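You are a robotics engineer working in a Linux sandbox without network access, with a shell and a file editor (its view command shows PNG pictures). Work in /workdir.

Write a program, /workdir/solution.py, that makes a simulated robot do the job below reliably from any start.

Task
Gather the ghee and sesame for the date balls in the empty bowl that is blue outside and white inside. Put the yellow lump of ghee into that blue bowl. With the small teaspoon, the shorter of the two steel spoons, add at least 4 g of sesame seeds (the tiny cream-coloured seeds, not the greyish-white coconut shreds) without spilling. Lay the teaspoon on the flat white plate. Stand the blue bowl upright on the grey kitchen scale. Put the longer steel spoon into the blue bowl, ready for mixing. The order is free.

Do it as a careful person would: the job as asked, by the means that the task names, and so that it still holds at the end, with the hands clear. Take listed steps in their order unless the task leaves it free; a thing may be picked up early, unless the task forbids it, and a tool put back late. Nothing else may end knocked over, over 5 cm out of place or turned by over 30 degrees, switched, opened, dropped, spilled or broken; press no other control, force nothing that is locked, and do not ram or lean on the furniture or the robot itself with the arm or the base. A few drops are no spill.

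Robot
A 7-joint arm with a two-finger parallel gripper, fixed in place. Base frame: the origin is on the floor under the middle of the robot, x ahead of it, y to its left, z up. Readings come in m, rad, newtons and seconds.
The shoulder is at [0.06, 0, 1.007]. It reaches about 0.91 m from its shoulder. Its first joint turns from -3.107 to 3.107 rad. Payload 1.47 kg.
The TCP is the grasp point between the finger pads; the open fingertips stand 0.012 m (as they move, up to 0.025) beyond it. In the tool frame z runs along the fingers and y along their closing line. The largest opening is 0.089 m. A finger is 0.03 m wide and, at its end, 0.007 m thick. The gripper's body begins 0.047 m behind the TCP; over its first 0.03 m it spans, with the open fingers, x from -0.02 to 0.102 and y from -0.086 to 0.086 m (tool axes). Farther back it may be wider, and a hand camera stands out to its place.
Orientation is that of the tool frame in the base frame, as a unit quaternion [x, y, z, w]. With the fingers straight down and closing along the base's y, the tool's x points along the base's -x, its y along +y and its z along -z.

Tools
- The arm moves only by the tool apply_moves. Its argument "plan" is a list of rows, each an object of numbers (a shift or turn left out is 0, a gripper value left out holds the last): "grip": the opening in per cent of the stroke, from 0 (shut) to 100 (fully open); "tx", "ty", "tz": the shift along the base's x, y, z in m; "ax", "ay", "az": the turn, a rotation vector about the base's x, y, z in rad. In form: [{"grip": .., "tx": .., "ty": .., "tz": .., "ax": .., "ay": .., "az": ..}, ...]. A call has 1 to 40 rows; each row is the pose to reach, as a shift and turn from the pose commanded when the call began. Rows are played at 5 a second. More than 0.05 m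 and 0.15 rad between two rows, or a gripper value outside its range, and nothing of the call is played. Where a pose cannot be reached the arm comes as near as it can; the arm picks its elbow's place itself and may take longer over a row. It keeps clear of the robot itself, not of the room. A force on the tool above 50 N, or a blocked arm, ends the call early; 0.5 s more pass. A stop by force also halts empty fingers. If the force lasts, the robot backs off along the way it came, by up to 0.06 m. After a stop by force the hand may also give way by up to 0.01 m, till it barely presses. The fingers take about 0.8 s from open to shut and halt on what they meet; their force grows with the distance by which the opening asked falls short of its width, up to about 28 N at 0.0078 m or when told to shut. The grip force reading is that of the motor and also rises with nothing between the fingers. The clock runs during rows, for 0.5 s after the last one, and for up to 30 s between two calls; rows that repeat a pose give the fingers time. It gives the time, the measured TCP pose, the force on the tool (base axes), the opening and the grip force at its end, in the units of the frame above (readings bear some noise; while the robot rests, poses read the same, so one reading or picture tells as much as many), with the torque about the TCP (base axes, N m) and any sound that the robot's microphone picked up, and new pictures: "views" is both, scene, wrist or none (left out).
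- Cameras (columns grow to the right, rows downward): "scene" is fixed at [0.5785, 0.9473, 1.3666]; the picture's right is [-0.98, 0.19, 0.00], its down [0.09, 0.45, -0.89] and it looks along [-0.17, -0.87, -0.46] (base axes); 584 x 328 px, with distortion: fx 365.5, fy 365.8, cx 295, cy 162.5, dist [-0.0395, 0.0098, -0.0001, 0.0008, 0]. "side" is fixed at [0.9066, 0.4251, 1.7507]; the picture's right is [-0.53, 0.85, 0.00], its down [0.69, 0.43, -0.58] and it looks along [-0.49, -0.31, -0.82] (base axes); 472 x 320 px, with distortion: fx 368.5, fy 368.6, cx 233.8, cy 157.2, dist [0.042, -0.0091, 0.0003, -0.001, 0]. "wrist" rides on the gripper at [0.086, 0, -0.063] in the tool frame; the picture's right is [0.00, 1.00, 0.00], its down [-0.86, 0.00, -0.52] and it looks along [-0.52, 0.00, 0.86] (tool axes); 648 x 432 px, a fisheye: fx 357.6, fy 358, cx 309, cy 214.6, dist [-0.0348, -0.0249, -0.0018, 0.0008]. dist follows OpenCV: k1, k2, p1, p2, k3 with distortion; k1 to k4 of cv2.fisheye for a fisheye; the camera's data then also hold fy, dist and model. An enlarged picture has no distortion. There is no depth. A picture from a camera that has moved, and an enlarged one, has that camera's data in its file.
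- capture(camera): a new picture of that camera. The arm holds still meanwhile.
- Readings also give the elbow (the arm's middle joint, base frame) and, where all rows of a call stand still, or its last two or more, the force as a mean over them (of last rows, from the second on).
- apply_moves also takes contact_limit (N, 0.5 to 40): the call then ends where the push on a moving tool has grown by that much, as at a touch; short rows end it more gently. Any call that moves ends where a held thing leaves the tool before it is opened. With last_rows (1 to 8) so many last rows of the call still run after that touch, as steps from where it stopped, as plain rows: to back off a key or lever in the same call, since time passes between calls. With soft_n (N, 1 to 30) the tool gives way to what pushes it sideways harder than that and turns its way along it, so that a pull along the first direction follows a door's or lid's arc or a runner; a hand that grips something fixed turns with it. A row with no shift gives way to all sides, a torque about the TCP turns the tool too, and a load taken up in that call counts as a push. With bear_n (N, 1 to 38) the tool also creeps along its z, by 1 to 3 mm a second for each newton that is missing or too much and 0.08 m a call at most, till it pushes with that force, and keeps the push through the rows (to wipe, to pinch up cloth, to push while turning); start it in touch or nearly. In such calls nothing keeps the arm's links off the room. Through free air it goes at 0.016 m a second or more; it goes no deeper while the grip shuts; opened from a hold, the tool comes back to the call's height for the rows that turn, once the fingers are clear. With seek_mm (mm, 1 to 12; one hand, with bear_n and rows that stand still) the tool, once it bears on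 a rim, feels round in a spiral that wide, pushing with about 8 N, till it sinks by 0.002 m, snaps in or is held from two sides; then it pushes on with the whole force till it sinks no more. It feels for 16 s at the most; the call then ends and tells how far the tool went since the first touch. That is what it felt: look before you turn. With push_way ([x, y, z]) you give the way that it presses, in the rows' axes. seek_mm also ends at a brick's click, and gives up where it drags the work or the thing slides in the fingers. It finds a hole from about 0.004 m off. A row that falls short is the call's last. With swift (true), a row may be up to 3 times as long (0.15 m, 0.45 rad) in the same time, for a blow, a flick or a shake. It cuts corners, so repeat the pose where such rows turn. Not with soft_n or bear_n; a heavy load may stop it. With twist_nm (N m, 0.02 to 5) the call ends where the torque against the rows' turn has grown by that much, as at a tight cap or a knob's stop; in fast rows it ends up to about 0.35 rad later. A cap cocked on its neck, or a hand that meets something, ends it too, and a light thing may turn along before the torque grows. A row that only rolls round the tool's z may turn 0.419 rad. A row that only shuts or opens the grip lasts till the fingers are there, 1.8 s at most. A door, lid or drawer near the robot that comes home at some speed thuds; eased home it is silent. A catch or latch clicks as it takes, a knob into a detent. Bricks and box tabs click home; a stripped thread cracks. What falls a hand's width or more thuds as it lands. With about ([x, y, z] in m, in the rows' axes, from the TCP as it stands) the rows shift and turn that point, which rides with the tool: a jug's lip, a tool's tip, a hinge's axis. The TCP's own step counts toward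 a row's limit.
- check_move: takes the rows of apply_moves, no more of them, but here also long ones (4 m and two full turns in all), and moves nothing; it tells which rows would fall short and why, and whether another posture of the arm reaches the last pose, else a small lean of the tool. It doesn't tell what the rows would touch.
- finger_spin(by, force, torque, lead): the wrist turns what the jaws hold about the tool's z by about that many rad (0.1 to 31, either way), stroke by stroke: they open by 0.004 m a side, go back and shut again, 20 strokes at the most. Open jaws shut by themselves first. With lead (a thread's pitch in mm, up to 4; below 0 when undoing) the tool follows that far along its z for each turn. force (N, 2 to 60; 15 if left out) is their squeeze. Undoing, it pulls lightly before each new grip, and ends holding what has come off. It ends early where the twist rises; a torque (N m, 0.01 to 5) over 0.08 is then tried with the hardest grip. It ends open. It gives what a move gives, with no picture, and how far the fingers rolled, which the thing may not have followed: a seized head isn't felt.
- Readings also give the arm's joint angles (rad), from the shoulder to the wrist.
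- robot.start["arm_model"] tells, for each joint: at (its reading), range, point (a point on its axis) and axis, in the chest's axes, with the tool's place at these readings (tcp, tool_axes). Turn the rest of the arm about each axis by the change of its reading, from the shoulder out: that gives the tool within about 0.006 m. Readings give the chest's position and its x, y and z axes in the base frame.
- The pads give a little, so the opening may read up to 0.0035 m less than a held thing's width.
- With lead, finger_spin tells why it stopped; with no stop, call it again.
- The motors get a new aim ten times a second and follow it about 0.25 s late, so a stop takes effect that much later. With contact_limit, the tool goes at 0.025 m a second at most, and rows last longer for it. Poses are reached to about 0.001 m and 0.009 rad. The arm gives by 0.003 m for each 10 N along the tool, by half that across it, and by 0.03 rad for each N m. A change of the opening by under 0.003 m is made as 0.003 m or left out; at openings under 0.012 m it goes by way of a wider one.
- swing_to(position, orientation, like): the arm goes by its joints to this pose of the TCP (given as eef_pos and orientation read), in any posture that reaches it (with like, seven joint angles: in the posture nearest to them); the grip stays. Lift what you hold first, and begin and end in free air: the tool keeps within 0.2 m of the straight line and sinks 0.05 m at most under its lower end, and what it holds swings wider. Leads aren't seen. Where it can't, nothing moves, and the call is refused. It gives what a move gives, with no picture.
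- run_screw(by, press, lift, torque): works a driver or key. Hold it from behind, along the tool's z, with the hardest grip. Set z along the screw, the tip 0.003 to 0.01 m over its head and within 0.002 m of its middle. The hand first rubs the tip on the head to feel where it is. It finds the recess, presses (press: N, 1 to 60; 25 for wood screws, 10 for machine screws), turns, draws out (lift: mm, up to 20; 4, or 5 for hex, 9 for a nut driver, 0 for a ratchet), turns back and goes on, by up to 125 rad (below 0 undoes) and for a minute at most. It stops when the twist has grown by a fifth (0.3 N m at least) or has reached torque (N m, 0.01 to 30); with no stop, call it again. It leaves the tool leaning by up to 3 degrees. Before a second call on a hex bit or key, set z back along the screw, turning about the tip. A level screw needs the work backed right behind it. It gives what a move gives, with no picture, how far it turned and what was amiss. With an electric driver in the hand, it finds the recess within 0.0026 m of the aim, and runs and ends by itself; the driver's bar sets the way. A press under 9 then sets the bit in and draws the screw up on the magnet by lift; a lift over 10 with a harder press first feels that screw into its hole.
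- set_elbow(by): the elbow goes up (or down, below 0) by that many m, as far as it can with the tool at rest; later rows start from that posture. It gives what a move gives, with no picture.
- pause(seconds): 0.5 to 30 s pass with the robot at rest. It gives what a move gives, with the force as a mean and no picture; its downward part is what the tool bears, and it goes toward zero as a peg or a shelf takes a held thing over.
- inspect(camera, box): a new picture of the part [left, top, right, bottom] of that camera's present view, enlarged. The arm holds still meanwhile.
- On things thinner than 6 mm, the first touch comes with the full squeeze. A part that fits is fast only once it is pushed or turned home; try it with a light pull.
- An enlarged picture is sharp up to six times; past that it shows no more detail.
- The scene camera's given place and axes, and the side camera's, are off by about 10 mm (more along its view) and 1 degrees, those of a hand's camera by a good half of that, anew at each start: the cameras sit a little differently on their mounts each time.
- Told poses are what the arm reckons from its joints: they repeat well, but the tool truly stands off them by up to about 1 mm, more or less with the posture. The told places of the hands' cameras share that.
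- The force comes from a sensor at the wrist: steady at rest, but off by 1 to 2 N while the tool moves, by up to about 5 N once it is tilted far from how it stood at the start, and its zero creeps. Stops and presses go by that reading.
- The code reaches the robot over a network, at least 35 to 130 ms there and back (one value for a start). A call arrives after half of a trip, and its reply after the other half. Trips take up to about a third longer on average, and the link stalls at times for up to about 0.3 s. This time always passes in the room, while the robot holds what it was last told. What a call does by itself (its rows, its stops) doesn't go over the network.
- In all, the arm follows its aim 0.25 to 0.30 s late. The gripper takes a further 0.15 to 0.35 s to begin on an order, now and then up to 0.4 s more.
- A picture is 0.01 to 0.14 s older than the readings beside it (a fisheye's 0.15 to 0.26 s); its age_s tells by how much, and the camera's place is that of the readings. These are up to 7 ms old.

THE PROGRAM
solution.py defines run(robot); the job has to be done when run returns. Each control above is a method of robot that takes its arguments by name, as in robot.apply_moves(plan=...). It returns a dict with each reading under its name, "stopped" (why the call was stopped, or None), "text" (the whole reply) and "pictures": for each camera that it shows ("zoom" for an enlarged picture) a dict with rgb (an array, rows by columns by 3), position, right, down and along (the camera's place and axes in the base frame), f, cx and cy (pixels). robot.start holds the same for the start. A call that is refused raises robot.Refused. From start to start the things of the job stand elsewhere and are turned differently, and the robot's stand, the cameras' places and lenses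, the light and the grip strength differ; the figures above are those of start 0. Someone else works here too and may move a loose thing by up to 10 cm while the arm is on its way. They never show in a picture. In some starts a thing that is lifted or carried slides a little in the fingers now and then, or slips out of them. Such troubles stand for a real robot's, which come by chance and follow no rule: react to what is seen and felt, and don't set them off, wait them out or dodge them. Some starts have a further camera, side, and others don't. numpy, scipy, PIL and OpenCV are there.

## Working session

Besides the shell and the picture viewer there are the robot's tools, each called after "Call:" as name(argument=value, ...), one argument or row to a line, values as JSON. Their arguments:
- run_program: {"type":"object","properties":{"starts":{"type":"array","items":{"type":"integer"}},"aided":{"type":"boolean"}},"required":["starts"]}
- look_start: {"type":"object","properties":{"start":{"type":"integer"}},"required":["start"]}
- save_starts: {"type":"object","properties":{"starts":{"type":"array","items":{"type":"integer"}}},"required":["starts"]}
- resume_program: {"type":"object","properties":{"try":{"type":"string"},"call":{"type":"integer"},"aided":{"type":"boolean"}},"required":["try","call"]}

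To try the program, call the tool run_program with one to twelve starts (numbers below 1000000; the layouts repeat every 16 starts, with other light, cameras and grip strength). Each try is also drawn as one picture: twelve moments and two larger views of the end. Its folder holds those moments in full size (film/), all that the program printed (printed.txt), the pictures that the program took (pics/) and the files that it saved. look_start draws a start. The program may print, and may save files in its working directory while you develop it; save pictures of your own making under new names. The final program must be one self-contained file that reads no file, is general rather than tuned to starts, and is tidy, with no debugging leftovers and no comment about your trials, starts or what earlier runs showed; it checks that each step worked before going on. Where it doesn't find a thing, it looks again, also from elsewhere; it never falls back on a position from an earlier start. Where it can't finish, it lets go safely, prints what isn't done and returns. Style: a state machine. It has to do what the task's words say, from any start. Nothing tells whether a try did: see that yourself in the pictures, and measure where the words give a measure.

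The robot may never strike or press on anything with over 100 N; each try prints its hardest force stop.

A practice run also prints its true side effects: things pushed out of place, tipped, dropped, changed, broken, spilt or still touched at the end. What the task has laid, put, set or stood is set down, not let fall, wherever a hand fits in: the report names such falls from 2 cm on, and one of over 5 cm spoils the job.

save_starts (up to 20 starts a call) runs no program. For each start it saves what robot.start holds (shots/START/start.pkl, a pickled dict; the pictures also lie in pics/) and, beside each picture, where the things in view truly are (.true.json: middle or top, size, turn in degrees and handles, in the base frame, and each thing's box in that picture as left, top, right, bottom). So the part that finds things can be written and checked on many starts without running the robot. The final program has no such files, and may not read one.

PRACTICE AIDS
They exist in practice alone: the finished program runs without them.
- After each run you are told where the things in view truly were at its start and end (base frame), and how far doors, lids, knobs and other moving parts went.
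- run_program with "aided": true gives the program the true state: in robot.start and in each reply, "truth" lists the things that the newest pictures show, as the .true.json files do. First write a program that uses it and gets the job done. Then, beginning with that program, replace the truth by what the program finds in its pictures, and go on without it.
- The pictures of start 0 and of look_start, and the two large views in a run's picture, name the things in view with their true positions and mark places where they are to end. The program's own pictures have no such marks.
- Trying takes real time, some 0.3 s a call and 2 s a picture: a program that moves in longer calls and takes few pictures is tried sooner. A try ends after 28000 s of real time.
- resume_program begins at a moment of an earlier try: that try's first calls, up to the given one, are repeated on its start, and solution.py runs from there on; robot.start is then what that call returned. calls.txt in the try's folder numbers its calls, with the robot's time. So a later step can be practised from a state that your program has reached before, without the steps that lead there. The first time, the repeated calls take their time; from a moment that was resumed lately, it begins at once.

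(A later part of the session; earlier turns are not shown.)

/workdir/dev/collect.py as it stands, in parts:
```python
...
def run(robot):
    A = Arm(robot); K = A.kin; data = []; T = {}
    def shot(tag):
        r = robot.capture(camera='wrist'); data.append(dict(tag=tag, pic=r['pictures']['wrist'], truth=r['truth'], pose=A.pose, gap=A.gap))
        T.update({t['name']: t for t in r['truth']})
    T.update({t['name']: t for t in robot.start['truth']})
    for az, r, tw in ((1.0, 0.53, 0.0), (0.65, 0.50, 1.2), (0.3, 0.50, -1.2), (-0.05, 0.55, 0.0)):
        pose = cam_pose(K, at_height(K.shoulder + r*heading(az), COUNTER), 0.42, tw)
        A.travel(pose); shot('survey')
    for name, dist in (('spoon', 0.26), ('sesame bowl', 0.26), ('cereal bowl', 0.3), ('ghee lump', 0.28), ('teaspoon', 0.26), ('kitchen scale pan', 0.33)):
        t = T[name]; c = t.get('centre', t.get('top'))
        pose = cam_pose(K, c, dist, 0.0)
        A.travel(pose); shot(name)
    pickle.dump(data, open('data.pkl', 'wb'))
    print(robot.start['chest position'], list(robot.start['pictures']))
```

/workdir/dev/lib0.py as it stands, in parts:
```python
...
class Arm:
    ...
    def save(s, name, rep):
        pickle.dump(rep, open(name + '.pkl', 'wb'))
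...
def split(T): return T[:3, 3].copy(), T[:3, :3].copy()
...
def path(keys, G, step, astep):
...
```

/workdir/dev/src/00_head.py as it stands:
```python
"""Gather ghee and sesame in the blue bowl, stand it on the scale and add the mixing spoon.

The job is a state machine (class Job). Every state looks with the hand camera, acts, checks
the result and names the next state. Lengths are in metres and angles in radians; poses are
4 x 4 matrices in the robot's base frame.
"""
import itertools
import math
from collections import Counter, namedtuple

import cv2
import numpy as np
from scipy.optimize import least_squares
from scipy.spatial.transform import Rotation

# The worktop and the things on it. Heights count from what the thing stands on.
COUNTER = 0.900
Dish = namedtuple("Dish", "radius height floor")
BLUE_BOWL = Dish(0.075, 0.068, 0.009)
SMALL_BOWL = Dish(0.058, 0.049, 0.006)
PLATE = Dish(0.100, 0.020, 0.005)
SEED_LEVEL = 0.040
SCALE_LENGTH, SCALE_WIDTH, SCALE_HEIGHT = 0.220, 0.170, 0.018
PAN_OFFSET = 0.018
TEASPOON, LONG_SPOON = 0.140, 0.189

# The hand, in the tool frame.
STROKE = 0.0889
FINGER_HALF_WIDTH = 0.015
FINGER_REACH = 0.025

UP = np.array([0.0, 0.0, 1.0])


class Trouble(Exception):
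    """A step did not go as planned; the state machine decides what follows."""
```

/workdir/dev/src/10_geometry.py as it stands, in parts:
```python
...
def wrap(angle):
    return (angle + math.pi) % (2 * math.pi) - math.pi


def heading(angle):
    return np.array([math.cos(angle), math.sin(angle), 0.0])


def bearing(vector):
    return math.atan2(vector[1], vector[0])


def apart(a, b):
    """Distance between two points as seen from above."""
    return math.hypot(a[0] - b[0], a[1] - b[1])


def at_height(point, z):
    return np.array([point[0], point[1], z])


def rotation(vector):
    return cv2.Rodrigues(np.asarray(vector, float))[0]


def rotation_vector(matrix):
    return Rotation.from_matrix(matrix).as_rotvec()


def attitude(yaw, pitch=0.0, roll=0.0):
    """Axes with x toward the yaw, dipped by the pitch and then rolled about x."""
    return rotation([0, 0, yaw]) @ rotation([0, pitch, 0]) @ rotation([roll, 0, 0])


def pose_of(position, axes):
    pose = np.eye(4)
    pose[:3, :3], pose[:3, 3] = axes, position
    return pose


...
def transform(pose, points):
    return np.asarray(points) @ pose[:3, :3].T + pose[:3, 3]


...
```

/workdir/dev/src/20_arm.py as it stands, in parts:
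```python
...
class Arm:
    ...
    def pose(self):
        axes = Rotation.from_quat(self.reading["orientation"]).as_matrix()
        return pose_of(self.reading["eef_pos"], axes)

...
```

View /workdir/v/m.jpg

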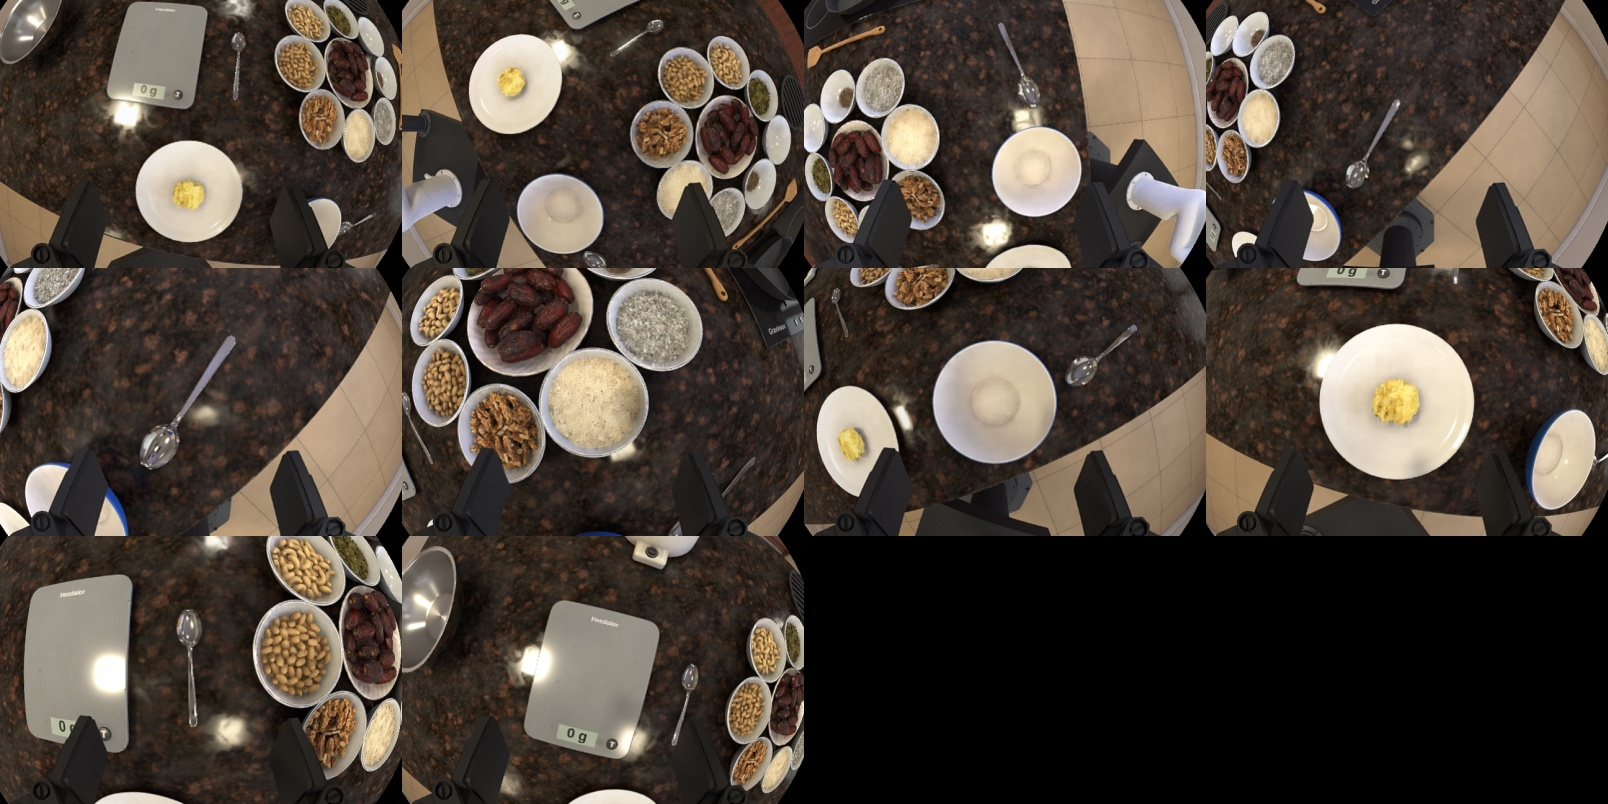

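```bash
cd /workdir && cat > dev/src/30_view.py <<'E'
# ---------------------------------------------------------------- pictures

class View:
    """One picture of the hand camera; maps between points in the room and its pixels."""

    def __init__(self, picture, hand, gap, mount=np.eye(4)):
        self.picture, self.hand, self.gap = picture, hand, gap
        self.rgb = picture["rgb"].astype(np.float32)
        axes = np.column_stack([picture[name] for name in ("right", "down", "along")])
        self.told = pose_of(picture["position"], Rotation.from_matrix(axes).as_matrix())
        self.pose = self.told @ mount
        self.focal = np.array([picture["f"], picture.get("fy", picture["f"])])
        self.centre = np.array([picture["cx"], picture["cy"]])
        self.fisheye = picture.get("model") == "fisheye"
        self.shade = np.log(self.rgb.mean(axis=2) + 25)
        self.clear = self.clear_pixels()

    def project(self, points):
        local = (np.asarray(points) - self.pose[:3, 3]) @ self.pose[:3, :3]
        across = np.linalg.norm(local[..., :2], axis=-1) + 1e-9
        angle = np.minimum(np.arctan2(across, local[..., 2]), 1.3)
        if self.fisheye:
            radius = angle * np.polyval(np.r_[self.picture["dist"][::-1], 1], angle ** 2)
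        else:
            radius = np.tan(angle)
        return self.centre + self.focal * local[..., :2] * (radius / across)[..., None]

    def clear_pixels(self):
        """Where the picture shows the room rather than the fingers or the lens's edge."""
        height, width = self.shade.shape
        clear = np.zeros((height, width), np.uint8)
        cv2.circle(clear, tuple(self.centre.astype(int)), int(0.92 * self.focal[0]), 1, -1)
        inner = self.gap / 2 - 0.001
        for side in (-1, 1):
            corners = [(x, side * y, z) for x in (-0.017, 0.017) for y, z in (
                (inner, finger_reach(self.gap) + 0.002), (inner, -0.035),
                (inner + 0.011, finger_reach(self.gap) + 0.002), (inner + 0.040, -0.035))]
            hull = cv2.convexHull(self.project(transform(self.hand, corners)).astype(np.int32))
            cv2.fillConvexPoly(clear, hull, 0)
        return cv2.erode(clear, np.ones((5, 5), np.uint8), borderValue=0).astype(np.float32)

    def sample(self, image, points):
        """The image's values where these points of the room appear."""
        pixels = self.project(points).astype(np.float32)
        grid = pixels.reshape(-1, pixels.shape[-2], 2)
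        values = cv2.remap(image, grid, None, cv2.INTER_LINEAR)
        return values.reshape(pixels.shape[:-1] + image.shape[2:])

    def sees(self, points):
        return self.sample(self.clear, points) > 0.99


class Grid:
    """A level square of points; sampling a view on it gives a picture from straight above."""

    def __init__(self, centre, half, step):
        self.step = step
        offsets = step * np.arange(-round(half / step), round(half / step) + 1)
        x, y = np.meshgrid(offsets, offsets)
        self.points = np.asarray(centre) + np.dstack([x, y, np.zeros_like(x)])


def calibrate(views):
    """The camera's true seat on the hand: the one that makes the views agree on the worktop."""
    centre = np.mean([view.pose[:3, 3] for view in views], axis=0)
    grid = Grid(at_height(centre, COUNTER), 0.5, 0.0015)
    maps = []
    for view in views:
        shade = view.sample(view.shade, grid.points)
        bright = cv2.dilate(cv2.GaussianBlur(shade, (0, 0), 2), np.ones((7, 7))) > math.log(125)
        steep = np.linalg.norm(grid.points - view.pose[:3, 3], axis=2) < 1.45 * (
            view.pose[2, 3] - COUNTER)
        grain = cv2.GaussianBlur(shade, (0, 0), 1) - cv2.GaussianBlur(shade, (0, 0), 6)
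        maps.append((grain, view.sees(grid.points) & steep & ~bright))
    size, play, matches = 13, 13, []
    for a, b in itertools.combinations(range(len(views)), 2):
        shared = cv2.erode((maps[a][1] & maps[b][1]).astype(np.uint8),
                           np.ones((2 * size + 1,) * 2), borderValue=0)
        for row, column in 18 * np.argwhere(shared[::18, ::18]):
            if min(row, column) < size + play or max(row, column) >= len(shared) - size - play:
                continue
            patch = maps[a][0][row - size:row + size + 1, column - size:column + size + 1]
            field = maps[b][0][row - size - play:row + size + play + 1,
                               column - size - play:column + size + play + 1]
            likeness = cv2.matchTemplate(field, patch, cv2.TM_CCOEFF_NORMED)
            _, best, _, (x, y) = cv2.minMaxLoc(likeness)
            if best > 0.6 and 0 < min(x, y) and max(x, y) < 2 * play:
                shift = [x - play + peak_offset(likeness[y, x - 1:x + 2]),
                         y - play + peak_offset(likeness[y - 1:y + 2, x]), 0]
                point = grid.points[row, column]
                matches.append(((views[a], point), (views[b], point + grid.step * np.array(shift))))
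    if len(matches) < 30:
        return None
    told = np.array([[view.told for view, _ in match] for match in matches])
    rays = np.array([[(point - view.pose[:3, 3]) @ view.pose[:3, :3] for view, point in match]
                     for match in matches])

    def mount(values):
        return pose_of(values[:3], rotation(values[3:]))

    def residuals(values):
        cameras = told @ mount(values)
        way = np.einsum("...ij,...j", cameras[..., :3, :3], rays)
        hits = cameras[..., :3, 3] + way * ((COUNTER - cameras[..., 2, 3]) / way[..., 2])[..., None]
        prior = values / [0.03, 0.03, 0.03, 0.05, 0.05, 0.05]
        return np.r_[(hits[:, 0] - hits[:, 1])[:, :2].ravel() / 0.0006, prior]

    fit = least_squares(residuals, np.zeros(6), loss="soft_l1", x_scale=0.01)
    fit = least_squares(residuals, fit.x, loss="cauchy", x_scale=0.01)
    calibrate.info = (len(matches), np.median(np.abs(fit.fun)) * 0.6, np.mean(np.abs(fit.fun) < 2))
    return mount(fit.x) if np.mean(np.abs(fit.fun) < 2) > 0.6 else None


def peak_offset(three):
    """Where a parabola through three neighbouring values has its top."""
    return 0.5 * (three[0] - three[2]) / min(three[0] - 2 * three[1] + three[2], -1e-9)


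E
python3 - <<'E'
s=open('/workdir/dev/src/10_geometry.py').read()
s=s.rstrip('\n')+'''


def finger_reach(gap):
    """How far the fingertips stand beyond the TCP; they swing on links of 55 mm."""
    return math.sqrt(0.055 ** 2 - (gap / 2 - 0.009) ** 2) - 0.030


'''
open('/workdir/dev/src/10_geometry.py','w').write(s)
E
cat > dev/env.py <<'E'
import glob,pickle,time,sys,os
exec(''.join(open(f).read() for f in sorted(glob.glob('/workdir/dev/src/*.py'))))
np.set_printoptions(precision=4,suppress=True,linewidth=170)
RUNS=sorted(glob.glob('/workdir/runs/01[01]_start*/data.pkl'))
def load(f):
    d=pickle.load(open(f,'rb')); T={}
    for x in d: T.update({t['name']:t for t in x['truth']})
    return d,T
def views_of(d,mount=np.eye(4)): return [View(x['pic'],x['pose'],x['gap'],mount) for x in d]
def cal(f):
    c=f.replace('data.pkl','mount.npy')
    if not os.path.exists(c):
        d,T=load(f); np.save(c,calibrate(views_of(d[:4])))
    return np.load(c)
def u8(a): return np.clip(a,0,255).astype(np.uint8)[:,:,::-1].copy()
def tile(ims,cols):
    h=max(i.shape[0] for i in ims); w=max(i.shape[1] for i in ims)
    ims=[np.pad(i,((0,h-i.shape[0]),(0,w-i.shape[1]),(0,0))) for i in ims]; ims+=[ims[0]*0]*(-len(ims)%cols)
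    return np.vstack([np.hstack(ims[i:i+cols]) for i in range(0,len(ims),cols)])
E
cat > dev/t_cal.py <<'E'
exec(open('/workdir/dev/env.py').read())
for f in RUNS:
    d,T=load(f); out=[]
    for sel in (d[:4],d[4:],d):
        t=time.time(); m=calibrate(views_of(sel))
        out.append('None' if m is None else f"{np.round(m[:3,3]*1000,1)} {np.round(rotation_vector(m[:3,:3])*1000,1)} n{calibrate.info[0]} {calibrate.info[1]:.2f} {calibrate.info[2]:.2f} {time.time()-t:.1f}s")
    print(f.split('/')[-2][-3:],' | '.join(out[:2]))
E
python3 dev/t_cal.py
```

```text
100 [3.4 0.7 7.8] [ 0.3 -7.6 -6.8] n173 0.16 0.97 0.5s | [3.5 0.  7.5] [-1.2 -8.3 -7. ] n147 0.12 0.99 0.6s
101 [ 0.6  1.7 -6.8] [-6.  -7.8  8.3] n219 0.15 0.92 0.4s | [-0.7 -0.3 -6.6] [-10.   -6.1   8. ] n128 0.24 0.96 0.6s
102 [ 6.9 -2.   0.8] [-1.9 -6.1  1.1] n179 0.27 0.95 0.4s | [ 6.1  0.1 -0. ] [ 1.5 -7.3 -1. ] n141 0.16 0.99 0.6s
104 [-2.8  3.1  8.8] [ 14.6   1.7 -12.3] n228 0.18 0.92 0.4s | [-2.7  3.   8.9] [ 14.8   2.8 -11.2] n117 0.24 0.95 0.6s
105 [ 1.8 -2.2 17.3] [ 2.2 -6.2  4. ] n180 0.12 0.98 0.4s | [ 2.3 -1.7 18. ] [ 0.9 -6.9  4.9] n121 0.16 0.99 0.6s
106 [ 3.2 -0.2  6.2] [-4.9  1.3 -2.4] n121 0.15 0.94 0.4s | [ 2.8 -1.2  5.8] [-5.3  2.1 -2.2] n130 0.16 0.98 0.6s
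107 [0.8 2.1 0.7] [-11.5  -1.9 -10.8] n148 0.15 0.90 0.4s | [0.3 1.9 1.1] [-12.6   0.2  -9. ] n123 0.18 0.99 0.6s
108 [ 4.8 -2.5 -8.7] [ 2.3 -0.7 -4. ] n134 0.16 0.93 0.5s | [ 1.5 -2.8 -8.3] [-0.8  4.4 -5.8] n133 0.26 0.99 0.6s
109 [ 3.8 -3.8 10. ] [-2.5 -5.6 -9. ] n206 0.11 0.99 0.5s | [ 3.  -4.2 10.3] [-2.7 -5.1 -9.3] n120 0.19 0.99 0.6s
110 [-1.  -1.6  0.1] [-3.6  2.5  0.2] n154 0.11 0.92 0.4s | [-1.5 -1.2  0.4] [-3.5  2.4  0.5] n163 0.18 0.97 0.6s
111 [-1.9 -3.6 14.1] [-4.2  5.4  6.3] n117 0.12 0.96 0.4s | [-1.5 -4.6 13.1] [-4.9  4.5  6.5] n105 0.13 1.00 0.6s
112 [ 3.2  6.1 -1.9] [-1.4 -6.4 -5. ] n147 0.14 0.94 0.5s | [ 3.4  5.4 -1.8] [-1.6 -6.8 -3.4] n138 0.12 0.96 0.6s
113 [-7.  -2.1  5.3] [3.  9.  3.3] n203 0.21 0.97 0.5s | [-7.3 -1.7  5.4] [4.6 9.1 3.3] n123 0.13 0.99 0.6s
114 [ 3.6 -0.6 20.4] [ 9.1  3.2 -7.5] n116 0.18 0.97 0.5s | [ 9.  -2.4 20.9] [3.4 2.4 2.6] n95 0.11 0.98 0.6s
```

```bash
cd /workdir && cat > dev/t_shape.py <<'E'
exec(open('/workdir/dev/env.py').read())
U=[0,.012,.025,.036,.047,.054,.0645,.0745,.0845,.0945,.1045,.1145,.1245,.14]
Z=[.009,.0085,.0085,.010,.012,.013,.0122,.0105,.008,.0058,.004,.002,.0015,.003]
out=[]
for name,idx,L in (('spoon',4,.189),('teaspoon',8,.14)):
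    acc=[];
    for f in RUNS:
        d,T=load(f); V=views_of(d,cal(f)); v=V[idx]; t=[x for x in d[idx]['truth'] if x['name']==name][0]
        k=L/.14; yaw=math.radians(t['yaw']); c=np.array(t['centre'])
        u,w=np.meshgrid(np.arange(-.01,.15,.0002),np.arange(-.022,.022,.0002))
        z=np.interp(u,U,Z)*k
        P=at_height(c,COUNTER)+((.07-u)*k)[...,None]*heading(yaw)+(w*k)[...,None]*heading(yaw+math.pi/2)+z[...,None]*UP
        acc.append(v.sample(v.rgb,P))
    m=np.median(acc,0)
    im=u8(m*1.6)
    for i in range(0,16): cv2.line(im,(i*50,0),(i*50,6),(0,255,0),1)
    for j in range(-20,21,5): cv2.line(im,(0,110+j*5),(6,110+j*5),(0,255,0),1)
    out+= [im,u8(acc[1]*1.6),u8(acc[4]*1.6)]
cv2.imwrite('v/m.jpg',tile([out[i] for i in (0,3,1,4,2,5)],2))
E
python3 dev/t_shape.py
```

```text
(no output)
```

View /workdir/v/m.jpg

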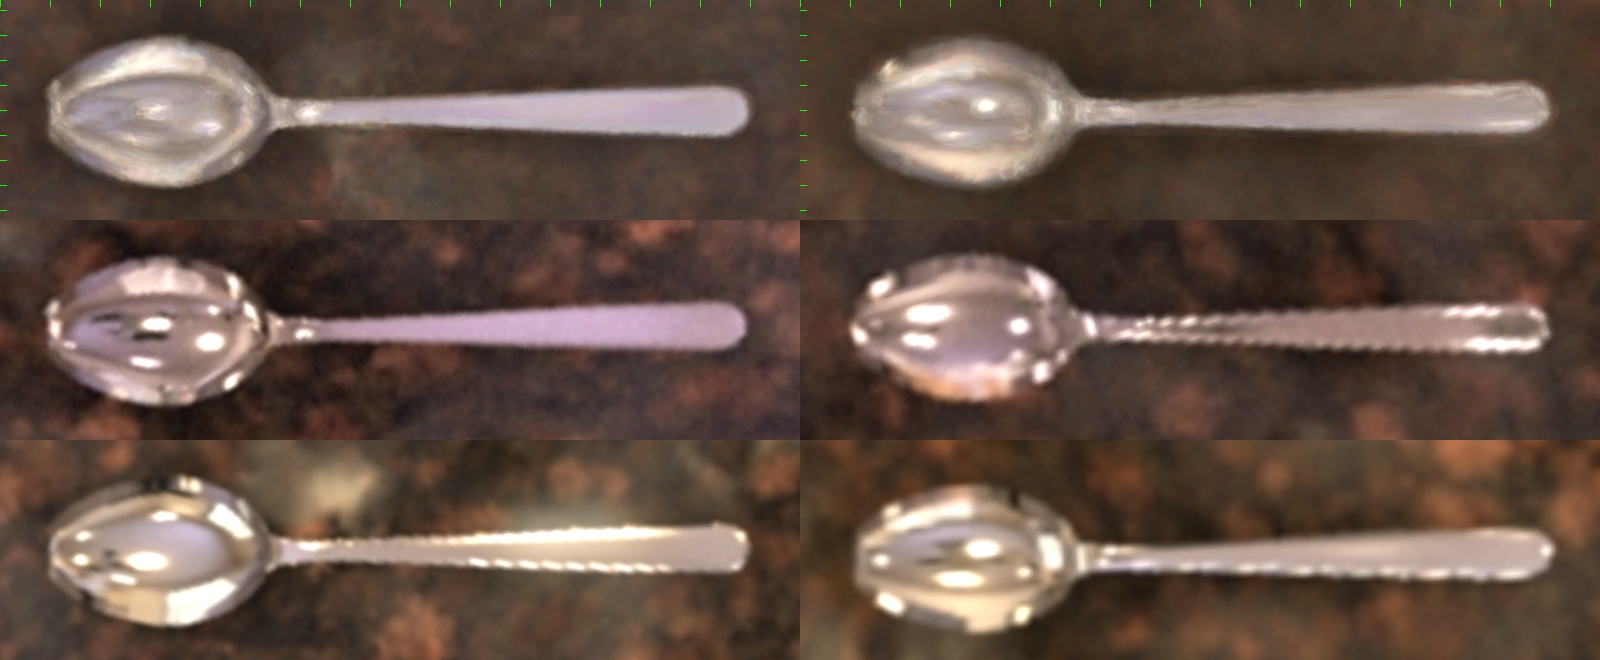

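```bash
cd /workdir && python3 - <<'E'
s=open('/workdir/dev/src/30_view.py').read()
s=s.replace('''        self.clear = self.clear_pixels()

''','''        self.clear = self.clear_pixels()
        self.slopes = {blur: slope_of(self.shade, blur) for blur in (0.8, 2.0)}

''',1)
s=s.replace('''class View:''','''def slope_of(image, blur):
    smooth = cv2.GaussianBlur(image, (0, 0), blur)
    return np.dstack(np.gradient(smooth)[::-1]) * np.float32(blur + 0.5)


class View:''',1)
s=s.replace('''        pixels = self.project(points).astype(np.float32)
        grid = pixels.reshape(-1, pixels.shape[-2], 2)
        values = cv2.remap(image, grid, None, cv2.INTER_LINEAR)
        return values.reshape(pixels.shape[:-1] + image.shape[2:])
''','''        return lookup(image, self.project(points))
''')
s=s.replace('''class View:''','''def lookup(image, pixels):
    grid = pixels.astype(np.float32).reshape(-1, pixels.shape[-2], 2)
    values = cv2.remap(image, grid, None, cv2.INTER_LINEAR)
    return values.reshape(pixels.shape[:-1] + image.shape[2:])


class View:''',1)
open('/workdir/dev/src/30_view.py','w').write(s)
E
cat > dev/src/40_outline.py <<'E'
# ---------------------------------------------------------------- outlines

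Sighting = namedtuple("Sighting", "pose score")


class Outline:
    """The edge of a thing in its own frame, run round anticlockwise as seen from above.

    `lighter` tells that the thing is lighter than what lies round it.
    """

    def __init__(self, corners, turns=1, lighter=True, count=120):
        corners = np.vstack([corners, corners[:1]])
        length = np.r_[0, np.cumsum(np.linalg.norm(np.diff(corners, axis=0), axis=1))]
        stations = np.linspace(0, length[-1], count, endpoint=False)
        self.points, self.ahead = (
            np.column_stack([np.interp(s % length[-1], length, c) for c in corners.T])
            for s in (stations, stations + 0.001))
        self.turns, self.lighter = turns, lighter

    def evidence(self, view, poses, blur=0.8):
        """For each pose and edge point: how well the picture shows it, and whether it could."""
        turned = np.swapaxes(poses[..., :3, :3], -1, -2)
        pixels, ahead = (view.project(points @ turned + poses[..., None, :3, 3])
                         for points in (self.points, self.ahead))
        along = ahead - pixels
        along /= np.linalg.norm(along, axis=-1, keepdims=True) + 1e-9
        slope = lookup(view.slopes[blur], pixels)
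        inward = slope[..., 0] * along[..., 1] - slope[..., 1] * along[..., 0]
        if not self.lighter:
            inward = np.abs(inward) - np.abs(np.sum(slope * along, axis=-1))
        clear = lookup(view.clear, pixels)
        return clear * inward / (np.linalg.norm(slope, axis=-1) + 0.08), clear

    def score(self, views, poses, blur=0.8):
        """The mean evidence; an edge that is mostly hidden counts for less."""
        shown, clear = np.sum([self.evidence(view, poses, blur) for view in views], axis=0)
        return shown.sum(axis=-1) / np.maximum(clear.sum(axis=-1), 0.6 * len(views) * len(self.points))

    def fit(self, views, pose, steps, pivot=np.zeros(3)):
        """Climb to the best pose nearby. Steps: shifts along and turns about the own axes."""
        choices = [(-step, 0, step) if step else (0,) for step in steps]
        moves = np.array(list(itertools.product(*choices)))
        for scale, blur in ((1, 2.0), (0.5, 2.0), (0.25, 0.8), (0.12, 0.8), (0.06, 0.8)):
            nudges = np.tile(np.eye(4), (len(moves), 1, 1))
            nudges[:, :3, :3] = Rotation.from_rotvec(scale * moves[:, 3:]).as_matrix()
            nudges[:, :3, 3] = scale * moves[:, :3] + pivot - nudges[:, :3, :3] @ pivot
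            for _ in range(5):
                scores = self.score(views, pose @ nudges, blur)
                if scores.max() <= scores[len(moves) // 2]:
                    break
                pose = pose @ nudges[scores.argmax()]
        return Sighting(pose, float(self.score(views, pose)))

    def search(self, view, centre, half, count=3):
        """The likeliest level places round a centre, the best first."""
        step, size = 0.002, np.abs(self.points[:, :2]).max()
        grid = Grid(centre + UP * self.points[:, 2].mean(), half + size, step)
        slope = slope_of(view.sample(view.shade, grid.points), 1.0).view(np.complex64)[..., 0]
        field = slope / (np.abs(slope) + 0.08) * view.sees(grid.points)
        power = 1 if self.lighter else 2
        shape = (cv2.getOptimalDFTSize(len(field)),) * 2
        spectrum = fft2(field ** power, shape)
        places = (self.points[:, 0] + 1j * self.points[:, 1]) / step
        inward = 1j * ((self.ahead - self.points) @ [1, 1j, 0]) / 0.001
        best, yaws = np.full(field.shape, -np.inf), np.zeros(field.shape)
        for yaw in np.linspace(0, 2 * math.pi, self.turns, endpoint=False):
            cells = places * np.exp(1j * yaw)
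            stencil = np.zeros(shape, np.complex64)
            np.add.at(stencil, (np.rint(cells.imag).astype(int), np.rint(cells.real).astype(int)),
                      (inward * np.exp(1j * yaw)) ** power)
            match = ifft2(spectrum * fft2(stencil).conj()).real[:len(field), :len(field)]
            yaws[match > best] = yaw
            best = np.maximum(best, match)
        best[np.abs(grid.points - centre)[..., :2].max(axis=2) > half] = -np.inf
        found = []
        for _ in range(count):
            cell = np.unravel_index(best.argmax(), best.shape)
            pose = pose_of(at_height(grid.points[cell], centre[2]), attitude(yaws[cell]))
            found.append(self.fit([view], pose, (0.002, 0.002, 0, 0, 0, 0.03 * (self.turns > 1))))
            best[np.linalg.norm(grid.points - grid.points[cell], axis=2) < 0.3 * size] = -np.inf
        return sorted(found, key=lambda sighting: -sighting.score)


def ring(radius, height, count=72):
    angles = np.linspace(0, 2 * math.pi, count, endpoint=False)
    return np.array([radius * heading(angle) + height * UP for angle in angles])


def rim_of(dish):
    return Outline(ring(dish.radius - 0.0005, dish.height - 0.001))


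def scale_outline():
    """The scale's top with its rounded corners; x runs along its length."""
    corner = ring(0.018, SCALE_HEIGHT, 32) @ attitude(0.01).T
    return Outline(corner + np.sign(corner) * [SCALE_LENGTH / 2 - 0.018, SCALE_WIDTH / 2 - 0.018, 0],
                   turns=90, count=160)


class Spoon:
    """A spoon's frame: x toward its tip, the origin under its middle where it lies on a top."""

    # Distance from the tip, half width and height of the edge, as shares of the length.
    EDGE = np.array([
        (0.000, 0.025, 0.064), (0.021, 0.054, 0.063), (0.057, 0.079, 0.062), (0.107, 0.098, 0.061),
        (0.164, 0.105, 0.061), (0.214, 0.099, 0.066), (0.264, 0.077, 0.072), (0.300, 0.049, 0.079),
        (0.321, 0.021, 0.084), (0.386, 0.016, 0.093), (0.460, 0.018, 0.087), (0.604, 0.024, 0.057),
        (0.746, 0.031, 0.029), (0.820, 0.033, 0.016), (0.929, 0.035, 0.014), (0.971, 0.032, 0.018),
        (0.993, 0.018, 0.021), (1.000, 0.004, 0.021)])

    def __init__(self, name, length):
        self.name, self.length = name, length
        left = length * (self.EDGE * [-1, 1, 1] + [0.5, 0, 0])
        corners = np.vstack([left, left[::-1] * [1, -1, 1]])
        self.on_dark = Outline(corners, turns=90)
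        self.anywhere = Outline(corners, turns=90, lighter=False)
        self.tip = self.spine(0)

    def spine(self, share):
        """The point on the middle line at this share of the length from the tip."""
        return self.length * np.array(
            [0.5 - share, 0, np.interp(share, self.EDGE[:, 0], self.EDGE[:, 2])])


E
sed -i 's/^from scipy.optimize import least_squares/from scipy.fft import fft2, ifft2\nfrom scipy.optimize import least_squares/' dev/src/00_head.py
cat > dev/t_find.py <<'E'
exec(open('/workdir/dev/env.py').read())
tea,lng=Spoon('t',TEASPOON),Spoon('l',LONG_SPOON)
O={'teaspoon':tea.on_dark,'spoon':lng.on_dark,'cereal bowl':rim_of(BLUE_BOWL),'side plate':rim_of(PLATE),'kitchen scale':scale_outline(),'sesame bowl':rim_of(SMALL_BOWL)}
close={'spoon':4,'sesame bowl':5,'cereal bowl':6,'side plate':7,'teaspoon':8,'kitchen scale':9}
for name,o in O.items():
    print(name)
    for f in RUNS[::2]:
        d,T=load(f); V=views_of(d,cal(f)); c=np.array(T[name]['centre']); t0=time.time(); s=''
        for i in (0,1,2,3,close[name]):
            v=V[i]; F=o.search(v,at_height(v.pose[:3,3],COUNTER),0.3 if i<4 else 0.13,count=3 if name!='sesame bowl' else 8)
            good=[x for x in F if apart(x.pose[:3,3],c)<0.01]; bad=[x for x in F if apart(x.pose[:3,3],c)>=0.01]
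            s+=' | '+(f"{good[0].score:.2f} e{apart(good[0].pose[:3,3],c)*1000:.1f}"+(f" y{math.degrees(wrap(bearing(good[0].pose[:3,0])-math.radians(T[name]['yaw']))):4.0f}" if o.turns>1 else '') if good else '   --   '+('      ' if o.turns>1 else ' '))+(f" ({bad[0].score:.2f})" if bad else '')
        print(f.split('/')[-2][-3:],s,f'{time.time()-t0:.1f}s')
E
python3 dev/t_find.py
```

```text
teaspoon
100  | 0.80 e0.4 y   1 (0.38) | 0.78 e0.4 y   1 (0.48) |    --          (0.61) |    --          (0.59) | 0.80 e0.9 y   1 (0.53) 0.9s
102  | 0.76 e3.2 y  -0 (0.44) | 0.75 e3.7 y  -1 (0.43) |    --          (0.56) |    --          (0.50) | 0.73 e3.2 y  -0 (0.40) 0.8s
105  | 0.77 e1.8 y   1 (0.45) | 0.77 e1.5 y   0 (0.47) |    --          (0.60) |    --          (0.57) | 0.76 e1.8 y   0 (0.37) 0.9s
107  | 0.79 e1.6 y   0 (0.42) | 0.78 e1.6 y   1 (0.49) |    --          (0.60) |    --          (0.57) | 0.77 e2.4 y   0 (0.43) 0.9s
109  | 0.77 e0.4 y   1 (0.48) | 0.77 e0.4 y   0 (0.49) |    --          (0.43) |    --          (0.55) | 0.76 e0.7 y   0 (0.42) 0.9s
111  | 0.77 e2.4 y   1 (0.48) | 0.74 e2.8 y   1 (0.44) |    --          (0.54) |    --          (0.55) | 0.72 e2.2 y   1 (0.35) 0.9s
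113  | 0.77 e1.1 y   1 (0.43) | 0.77 e1.1 y   1 (0.47) |    --          (0.42) |    --          (0.56) | 0.76 e0.1 y   1 (0.35) 0.9s
spoon
100  |    --          (0.41) |    --          (0.39) | 0.71 e2.4 y   1 (0.50) | 0.78 e1.1 y   0 (0.48) | 0.78 e0.9 y   0 (0.36) 0.9s
102  |    --          (0.47) |    --          (0.48) | 0.65 e2.1 y   1 (0.40) | 0.65 e2.2 y  -1 (0.45) | 0.50 e6.4 y  -0 (0.39) 0.9s
105  |    --          (0.42) |    --          (0.43) | 0.78 e1.1 y   1 (0.50) | 0.77 e0.4 y   0 (0.43) | 0.72 e0.2 y   0 (0.49) 0.9s
107  |    --          (0.46) |    --          (0.41) | 0.80 e1.0 y   0 (0.46) | 0.81 e0.6 y  -0 (0.39) | 0.81 e0.4 y  -0 (0.39) 0.9s
109  |    --          (0.40) |    --          (0.40) |    --          (0.35) | 0.69 e2.3 y   1 (0.49) | 0.78 e1.2 y   0 (0.35) 0.9s
111  |    --          (0.47) |    --          (0.46) | 0.77 e1.8 y  -0 (0.41) | 0.77 e1.4 y   0 (0.47) | 0.72 e1.4 y   0 (0.35) 0.9s
113  |    --          (0.42) |    --          (0.43) | 0.69 e2.7 y  -0 (0.32) | 0.78 e1.0 y  -0 (0.54) | 0.75 e0.5 y  -0 (0.35) 0.9s
cereal bowl
100  |    --     (0.25) | 0.87 e1.2 (0.27) | 0.83 e2.4 (0.43) | 0.61 e4.1 (0.20) | 0.86 e1.2 (0.13) 0.2s
102  |    --     (0.26) | 0.84 e0.7 (0.27) | 0.77 e1.8 (0.44) | 0.38 e0.8 (0.21) | 0.84 e1.4 (0.37) 0.2s
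105  |    --     (0.24) | 0.80 e1.1 (0.29) | 0.80 e0.4 (0.41) | 0.44 e0.9 (0.24) | 0.80 e1.1 (0.15) 0.2s
107  |    --     (0.25) | 0.86 e0.6 (0.26) | 0.87 e0.9 (0.43) | 0.86 e0.4 (0.19) | 0.86 e1.0 (0.11) 0.2s
109  |    --     (0.25) | 0.75 e1.0 (0.27) | 0.82 e1.4 (0.41) | 0.75 e2.5 (0.21) | 0.82 e1.0 (0.18) 0.2s
111  |    --     (0.28) | 0.85 e1.3 (0.36) | 0.85 e1.3 (0.29) |    --     (0.26) | 0.84 e1.2 (0.40) 0.2s
113  |    --     (0.26) | 0.82 e0.7 (0.27) | 0.84 e0.8 (0.41) | 0.85 e0.2 (0.21) | 0.85 e0.3 (0.20) 0.2s
side plate
100  | 0.86 e0.8 (0.20) | 0.80 e1.5 (0.31) | 0.58 e1.2 (0.40) |    --     (0.38) | 0.79 e0.9 (0.14) 0.2s
102  | 0.80 e1.2 (0.20) | 0.77 e1.9 (0.28) | 0.49 e3.5 (0.36) |    --     (0.38) | 0.76 e1.6 (0.14) 0.2s
105  | 0.81 e0.4 (0.19) | 0.77 e0.2 (0.36) | 0.73 e1.6 (0.26) |    --     (0.33) | 0.70 e0.7 (0.14) 0.2s
107  | 0.85 e1.6 (0.17) | 0.79 e2.1 (0.32) | 0.63 e2.0 (0.27) |    --     (0.34) | 0.77 e1.5 (0.15) 0.2s
109  | 0.85 e1.1 (0.19) | 0.80 e1.6 (0.36) | 0.62 e0.6 (0.23) |    --     (0.42) | 0.75 e1.3 (0.14) 0.2s
111  | 0.80 e1.1 (0.18) | 0.84 e1.6 (0.32) | 0.42 e2.2 (0.34) |    --     (0.31) | 0.77 e0.9 (0.14) 0.2s
113  | 0.85 e0.6 (0.20) | 0.79 e1.1 (0.40) | 0.78 e0.8 (0.22) |    --     (0.36) | 0.77 e0.3 (0.15) 0.2s
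kitchen scale
100  | 0.82 e0.5 y  90 (0.42) |    --          (0.27) |    --          (0.29) |    --          (0.40) | 0.73 e0.9 y  90 (0.37) 1.1s
102  | 0.77 e3.6 y  90 (0.42) |    --          (0.29) |    --          (0.31) |    --          (0.37) | 0.69 e2.1 y  89 (0.37) 1.1s
105  | 0.75 e0.9 y  90 (0.38) | 0.71 e2.6 y  90 (0.58) |    --          (0.28) |    --          (0.36) | 0.73 e0.9 y  90 (0.36) 1.0s
107  | 0.82 e0.9 y  90 (0.44) |    --          (0.27) |    --          (0.29) |    --          (0.40) | 0.72 e1.4 y  90 (0.37) 1.1s
109  | 0.77 e0.9 y  90 (0.39) | 0.73 e2.6 y  90 (0.59) |    --          (0.28) |    --          (0.38) | 0.73 e1.7 y  90 (0.37) 1.1s
111  | 0.78 e1.8 y  90 (0.37) | 0.59 e2.2 y  89 (0.53) |    --          (0.30) |    --          (0.38) | 0.71 e1.8 y  90 (0.36) 1.1s
113  | 0.77 e0.6 y  90 (0.52) | 0.76 e1.8 y  90 (0.60) |    --          (0.30) |    --          (0.37) | 0.73 e0.9 y  90 (0.39) 1.1s
sesame bowl
100  | 0.76 e1.4 (0.74) | 0.73 e2.2 (0.77) | 0.78 e1.5 (0.84) | 0.82 e1.5 (0.84) | 0.64 e2.4 (0.79) 0.3s
102  | 0.69 e1.9 (0.69) | 0.66 e0.8 (0.72) | 0.72 e2.1 (0.79) | 0.79 e2.7 (0.80) | 0.64 e1.4 (0.81) 0.3s
105  |    --     (0.68) |    --     (0.75) | 0.71 e0.6 (0.78) | 0.76 e0.8 (0.78) | 0.56 e1.7 (0.72) 0.3s
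107  | 0.76 e1.7 (0.74) | 0.67 e2.2 (0.77) | 0.78 e1.4 (0.85) | 0.82 e1.6 (0.84) | 0.62 e2.5 (0.81) 0.3s
109  |    --     (0.72) |    --     (0.80) | 0.77 e1.2 (0.83) | 0.80 e1.1 (0.83) | 0.57 e2.3 (0.74) 0.3s
111  | 0.71 e1.0 (0.72) | 0.75 e1.0 (0.71) | 0.72 e0.8 (0.80) | 0.77 e0.7 (0.81) | 0.64 e0.3 (0.77) 0.3s
113  |    --     (0.70) | 0.47 e1.9 (0.78) | 0.76 e1.4 (0.82) | 0.80 e1.3 (0.82) | 0.65 e1.2 (0.78) 0.3s
```

```bash
cd /workdir && cat >> dev/env.py <<'E'
def draw(im,v,o,pose,col=(0,255,0),s=1):
    for p in v.project(transform(pose,o.points)): cv2.circle(im,tuple(np.rint((p+.5)*s-.5).astype(int)),1 if s>1 else 0,col,-1)
    return im
E
cat > dev/t2.py <<'E'
exec(open('/workdir/dev/env.py').read())
tea,lng=Spoon('t',TEASPOON),Spoon('l',LONG_SPOON)
ims=[]
for f in RUNS:
    d,T=load(f); V=views_of(d,cal(f)); s=''
    for name,o,i in (('spoon',lng,4),('teaspoon',tea,8)):
        v=V[i]; c=np.array(T[name]['centre'])
        for oo in (o.on_dark,o.anywhere):
            F=oo.search(v,at_height(v.pose[:3,3],COUNTER),0.13); s+=f" | {F[0].score:.2f} ({F[1].score:.2f}) {np.round(((F[0].pose[:3,3]-c)@F[0].pose[:3,:3])[:2]*1000,1)}"
            if name=='spoon' and oo.lighter: ims.append(cv2.resize(draw(u8(v.rgb*1.3),v,oo,F[0].pose)[70:370,160:460],None,fx=.75,fy=.75,interpolation=cv2.INTER_AREA))
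    print(f.split('/')[-2][-3:],s)
cv2.imwrite('v/m.jpg',tile(ims,7))
E
python3 dev/t2.py
```

```text
100  | 0.78 (0.36) [0.4 0.8] | 0.67 (0.40) [0.4 0.8] | 0.80 (0.53) [-0.8  0.3] | 0.70 (0.35) [-1.1  0.3]
101  | 0.77 (0.57) [ 0.6 -0.4] | 0.67 (0.25) [ 0.8 -0.4] | 0.77 (0.57) [-0.8 -0.5] | 0.65 (0.33) [-0.6 -0.5]
102  | 0.50 (0.39) [-6.4  0.7] | 0.55 (0.33) [0.9 0.7] | 0.73 (0.40) [-2.7  1.7] | 0.61 (0.30) [-4.1  1.8]
104  | 0.79 (0.30) [-0.8 -0.8] | 0.68 (0.36) [-0.5 -0.8] | 0.77 (0.42) [-0.6 -0.9] | 0.65 (0.29) [-0.4 -0.9]
105  | 0.72 (0.49) [-0.2  0.1] | 0.61 (0.28) [0.5 0.1] | 0.76 (0.37) [-1.3  1.3] | 0.65 (0.34) [-0.5  1.3]
106  | 0.79 (0.31) [-0.8  0.1] | 0.70 (0.41) [-1.1  0.1] | 0.78 (0.50) [-1.3 -1.3] | 0.66 (0.40) [-1.7 -1.3]
107  | 0.81 (0.39) [0.4 0.1] | 0.70 (0.41) [0.4 0.2] | 0.77 (0.43) [-2.4  0.6] | 0.67 (0.26) [-2.4  0.6]
108  | 0.62 (0.46) [-1.1  1.3] | 0.63 (0.35) [0.6 0.9] | 0.79 (0.64) [-0.9  1.5] | 0.66 (0.31) [-0.4  1.5]
109  | 0.78 (0.35) [0.4 1.1] | 0.66 (0.48) [0.6 1.1] | 0.76 (0.42) [0.6 0.2] | 0.63 (0.34) [0.5 0.3]
110  | 0.74 (0.31) [-1.1 -0.4] | 0.63 (0.41) [-1.1 -0.3] | 0.76 (0.49) [-0.9 -0.7] | 0.65 (0.42) [-0.7 -0.8]
111  | 0.72 (0.35) [-0.6  1.2] | 0.63 (0.41) [-0.5  1.2] | 0.72 (0.35) [-2.1 -0.5] | 0.63 (0.31) [-2.9 -0.4]
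112  | 0.61 (0.34) [-3.5 -0.1] | 0.58 (0.34) [-1.1  0.1] | 0.77 (0.40) [-1.5  1.1] | 0.65 (0.37) [-1.6  1.1]
113  | 0.75 (0.35) [0.4 0.4] | 0.64 (0.25) [0.8 0.5] | 0.76 (0.66) [-0.1  0.1] | 0.64 (0.35) [-0.3  0.2]
114  | 0.40 (0.36) [-0.9 -1.7] | 0.57 (0.31) [-1.1 -0.6] | 0.75 (0.35) [-0.4 -0.4] | 0.62 (0.28) [ 1.1 -0.4]
```

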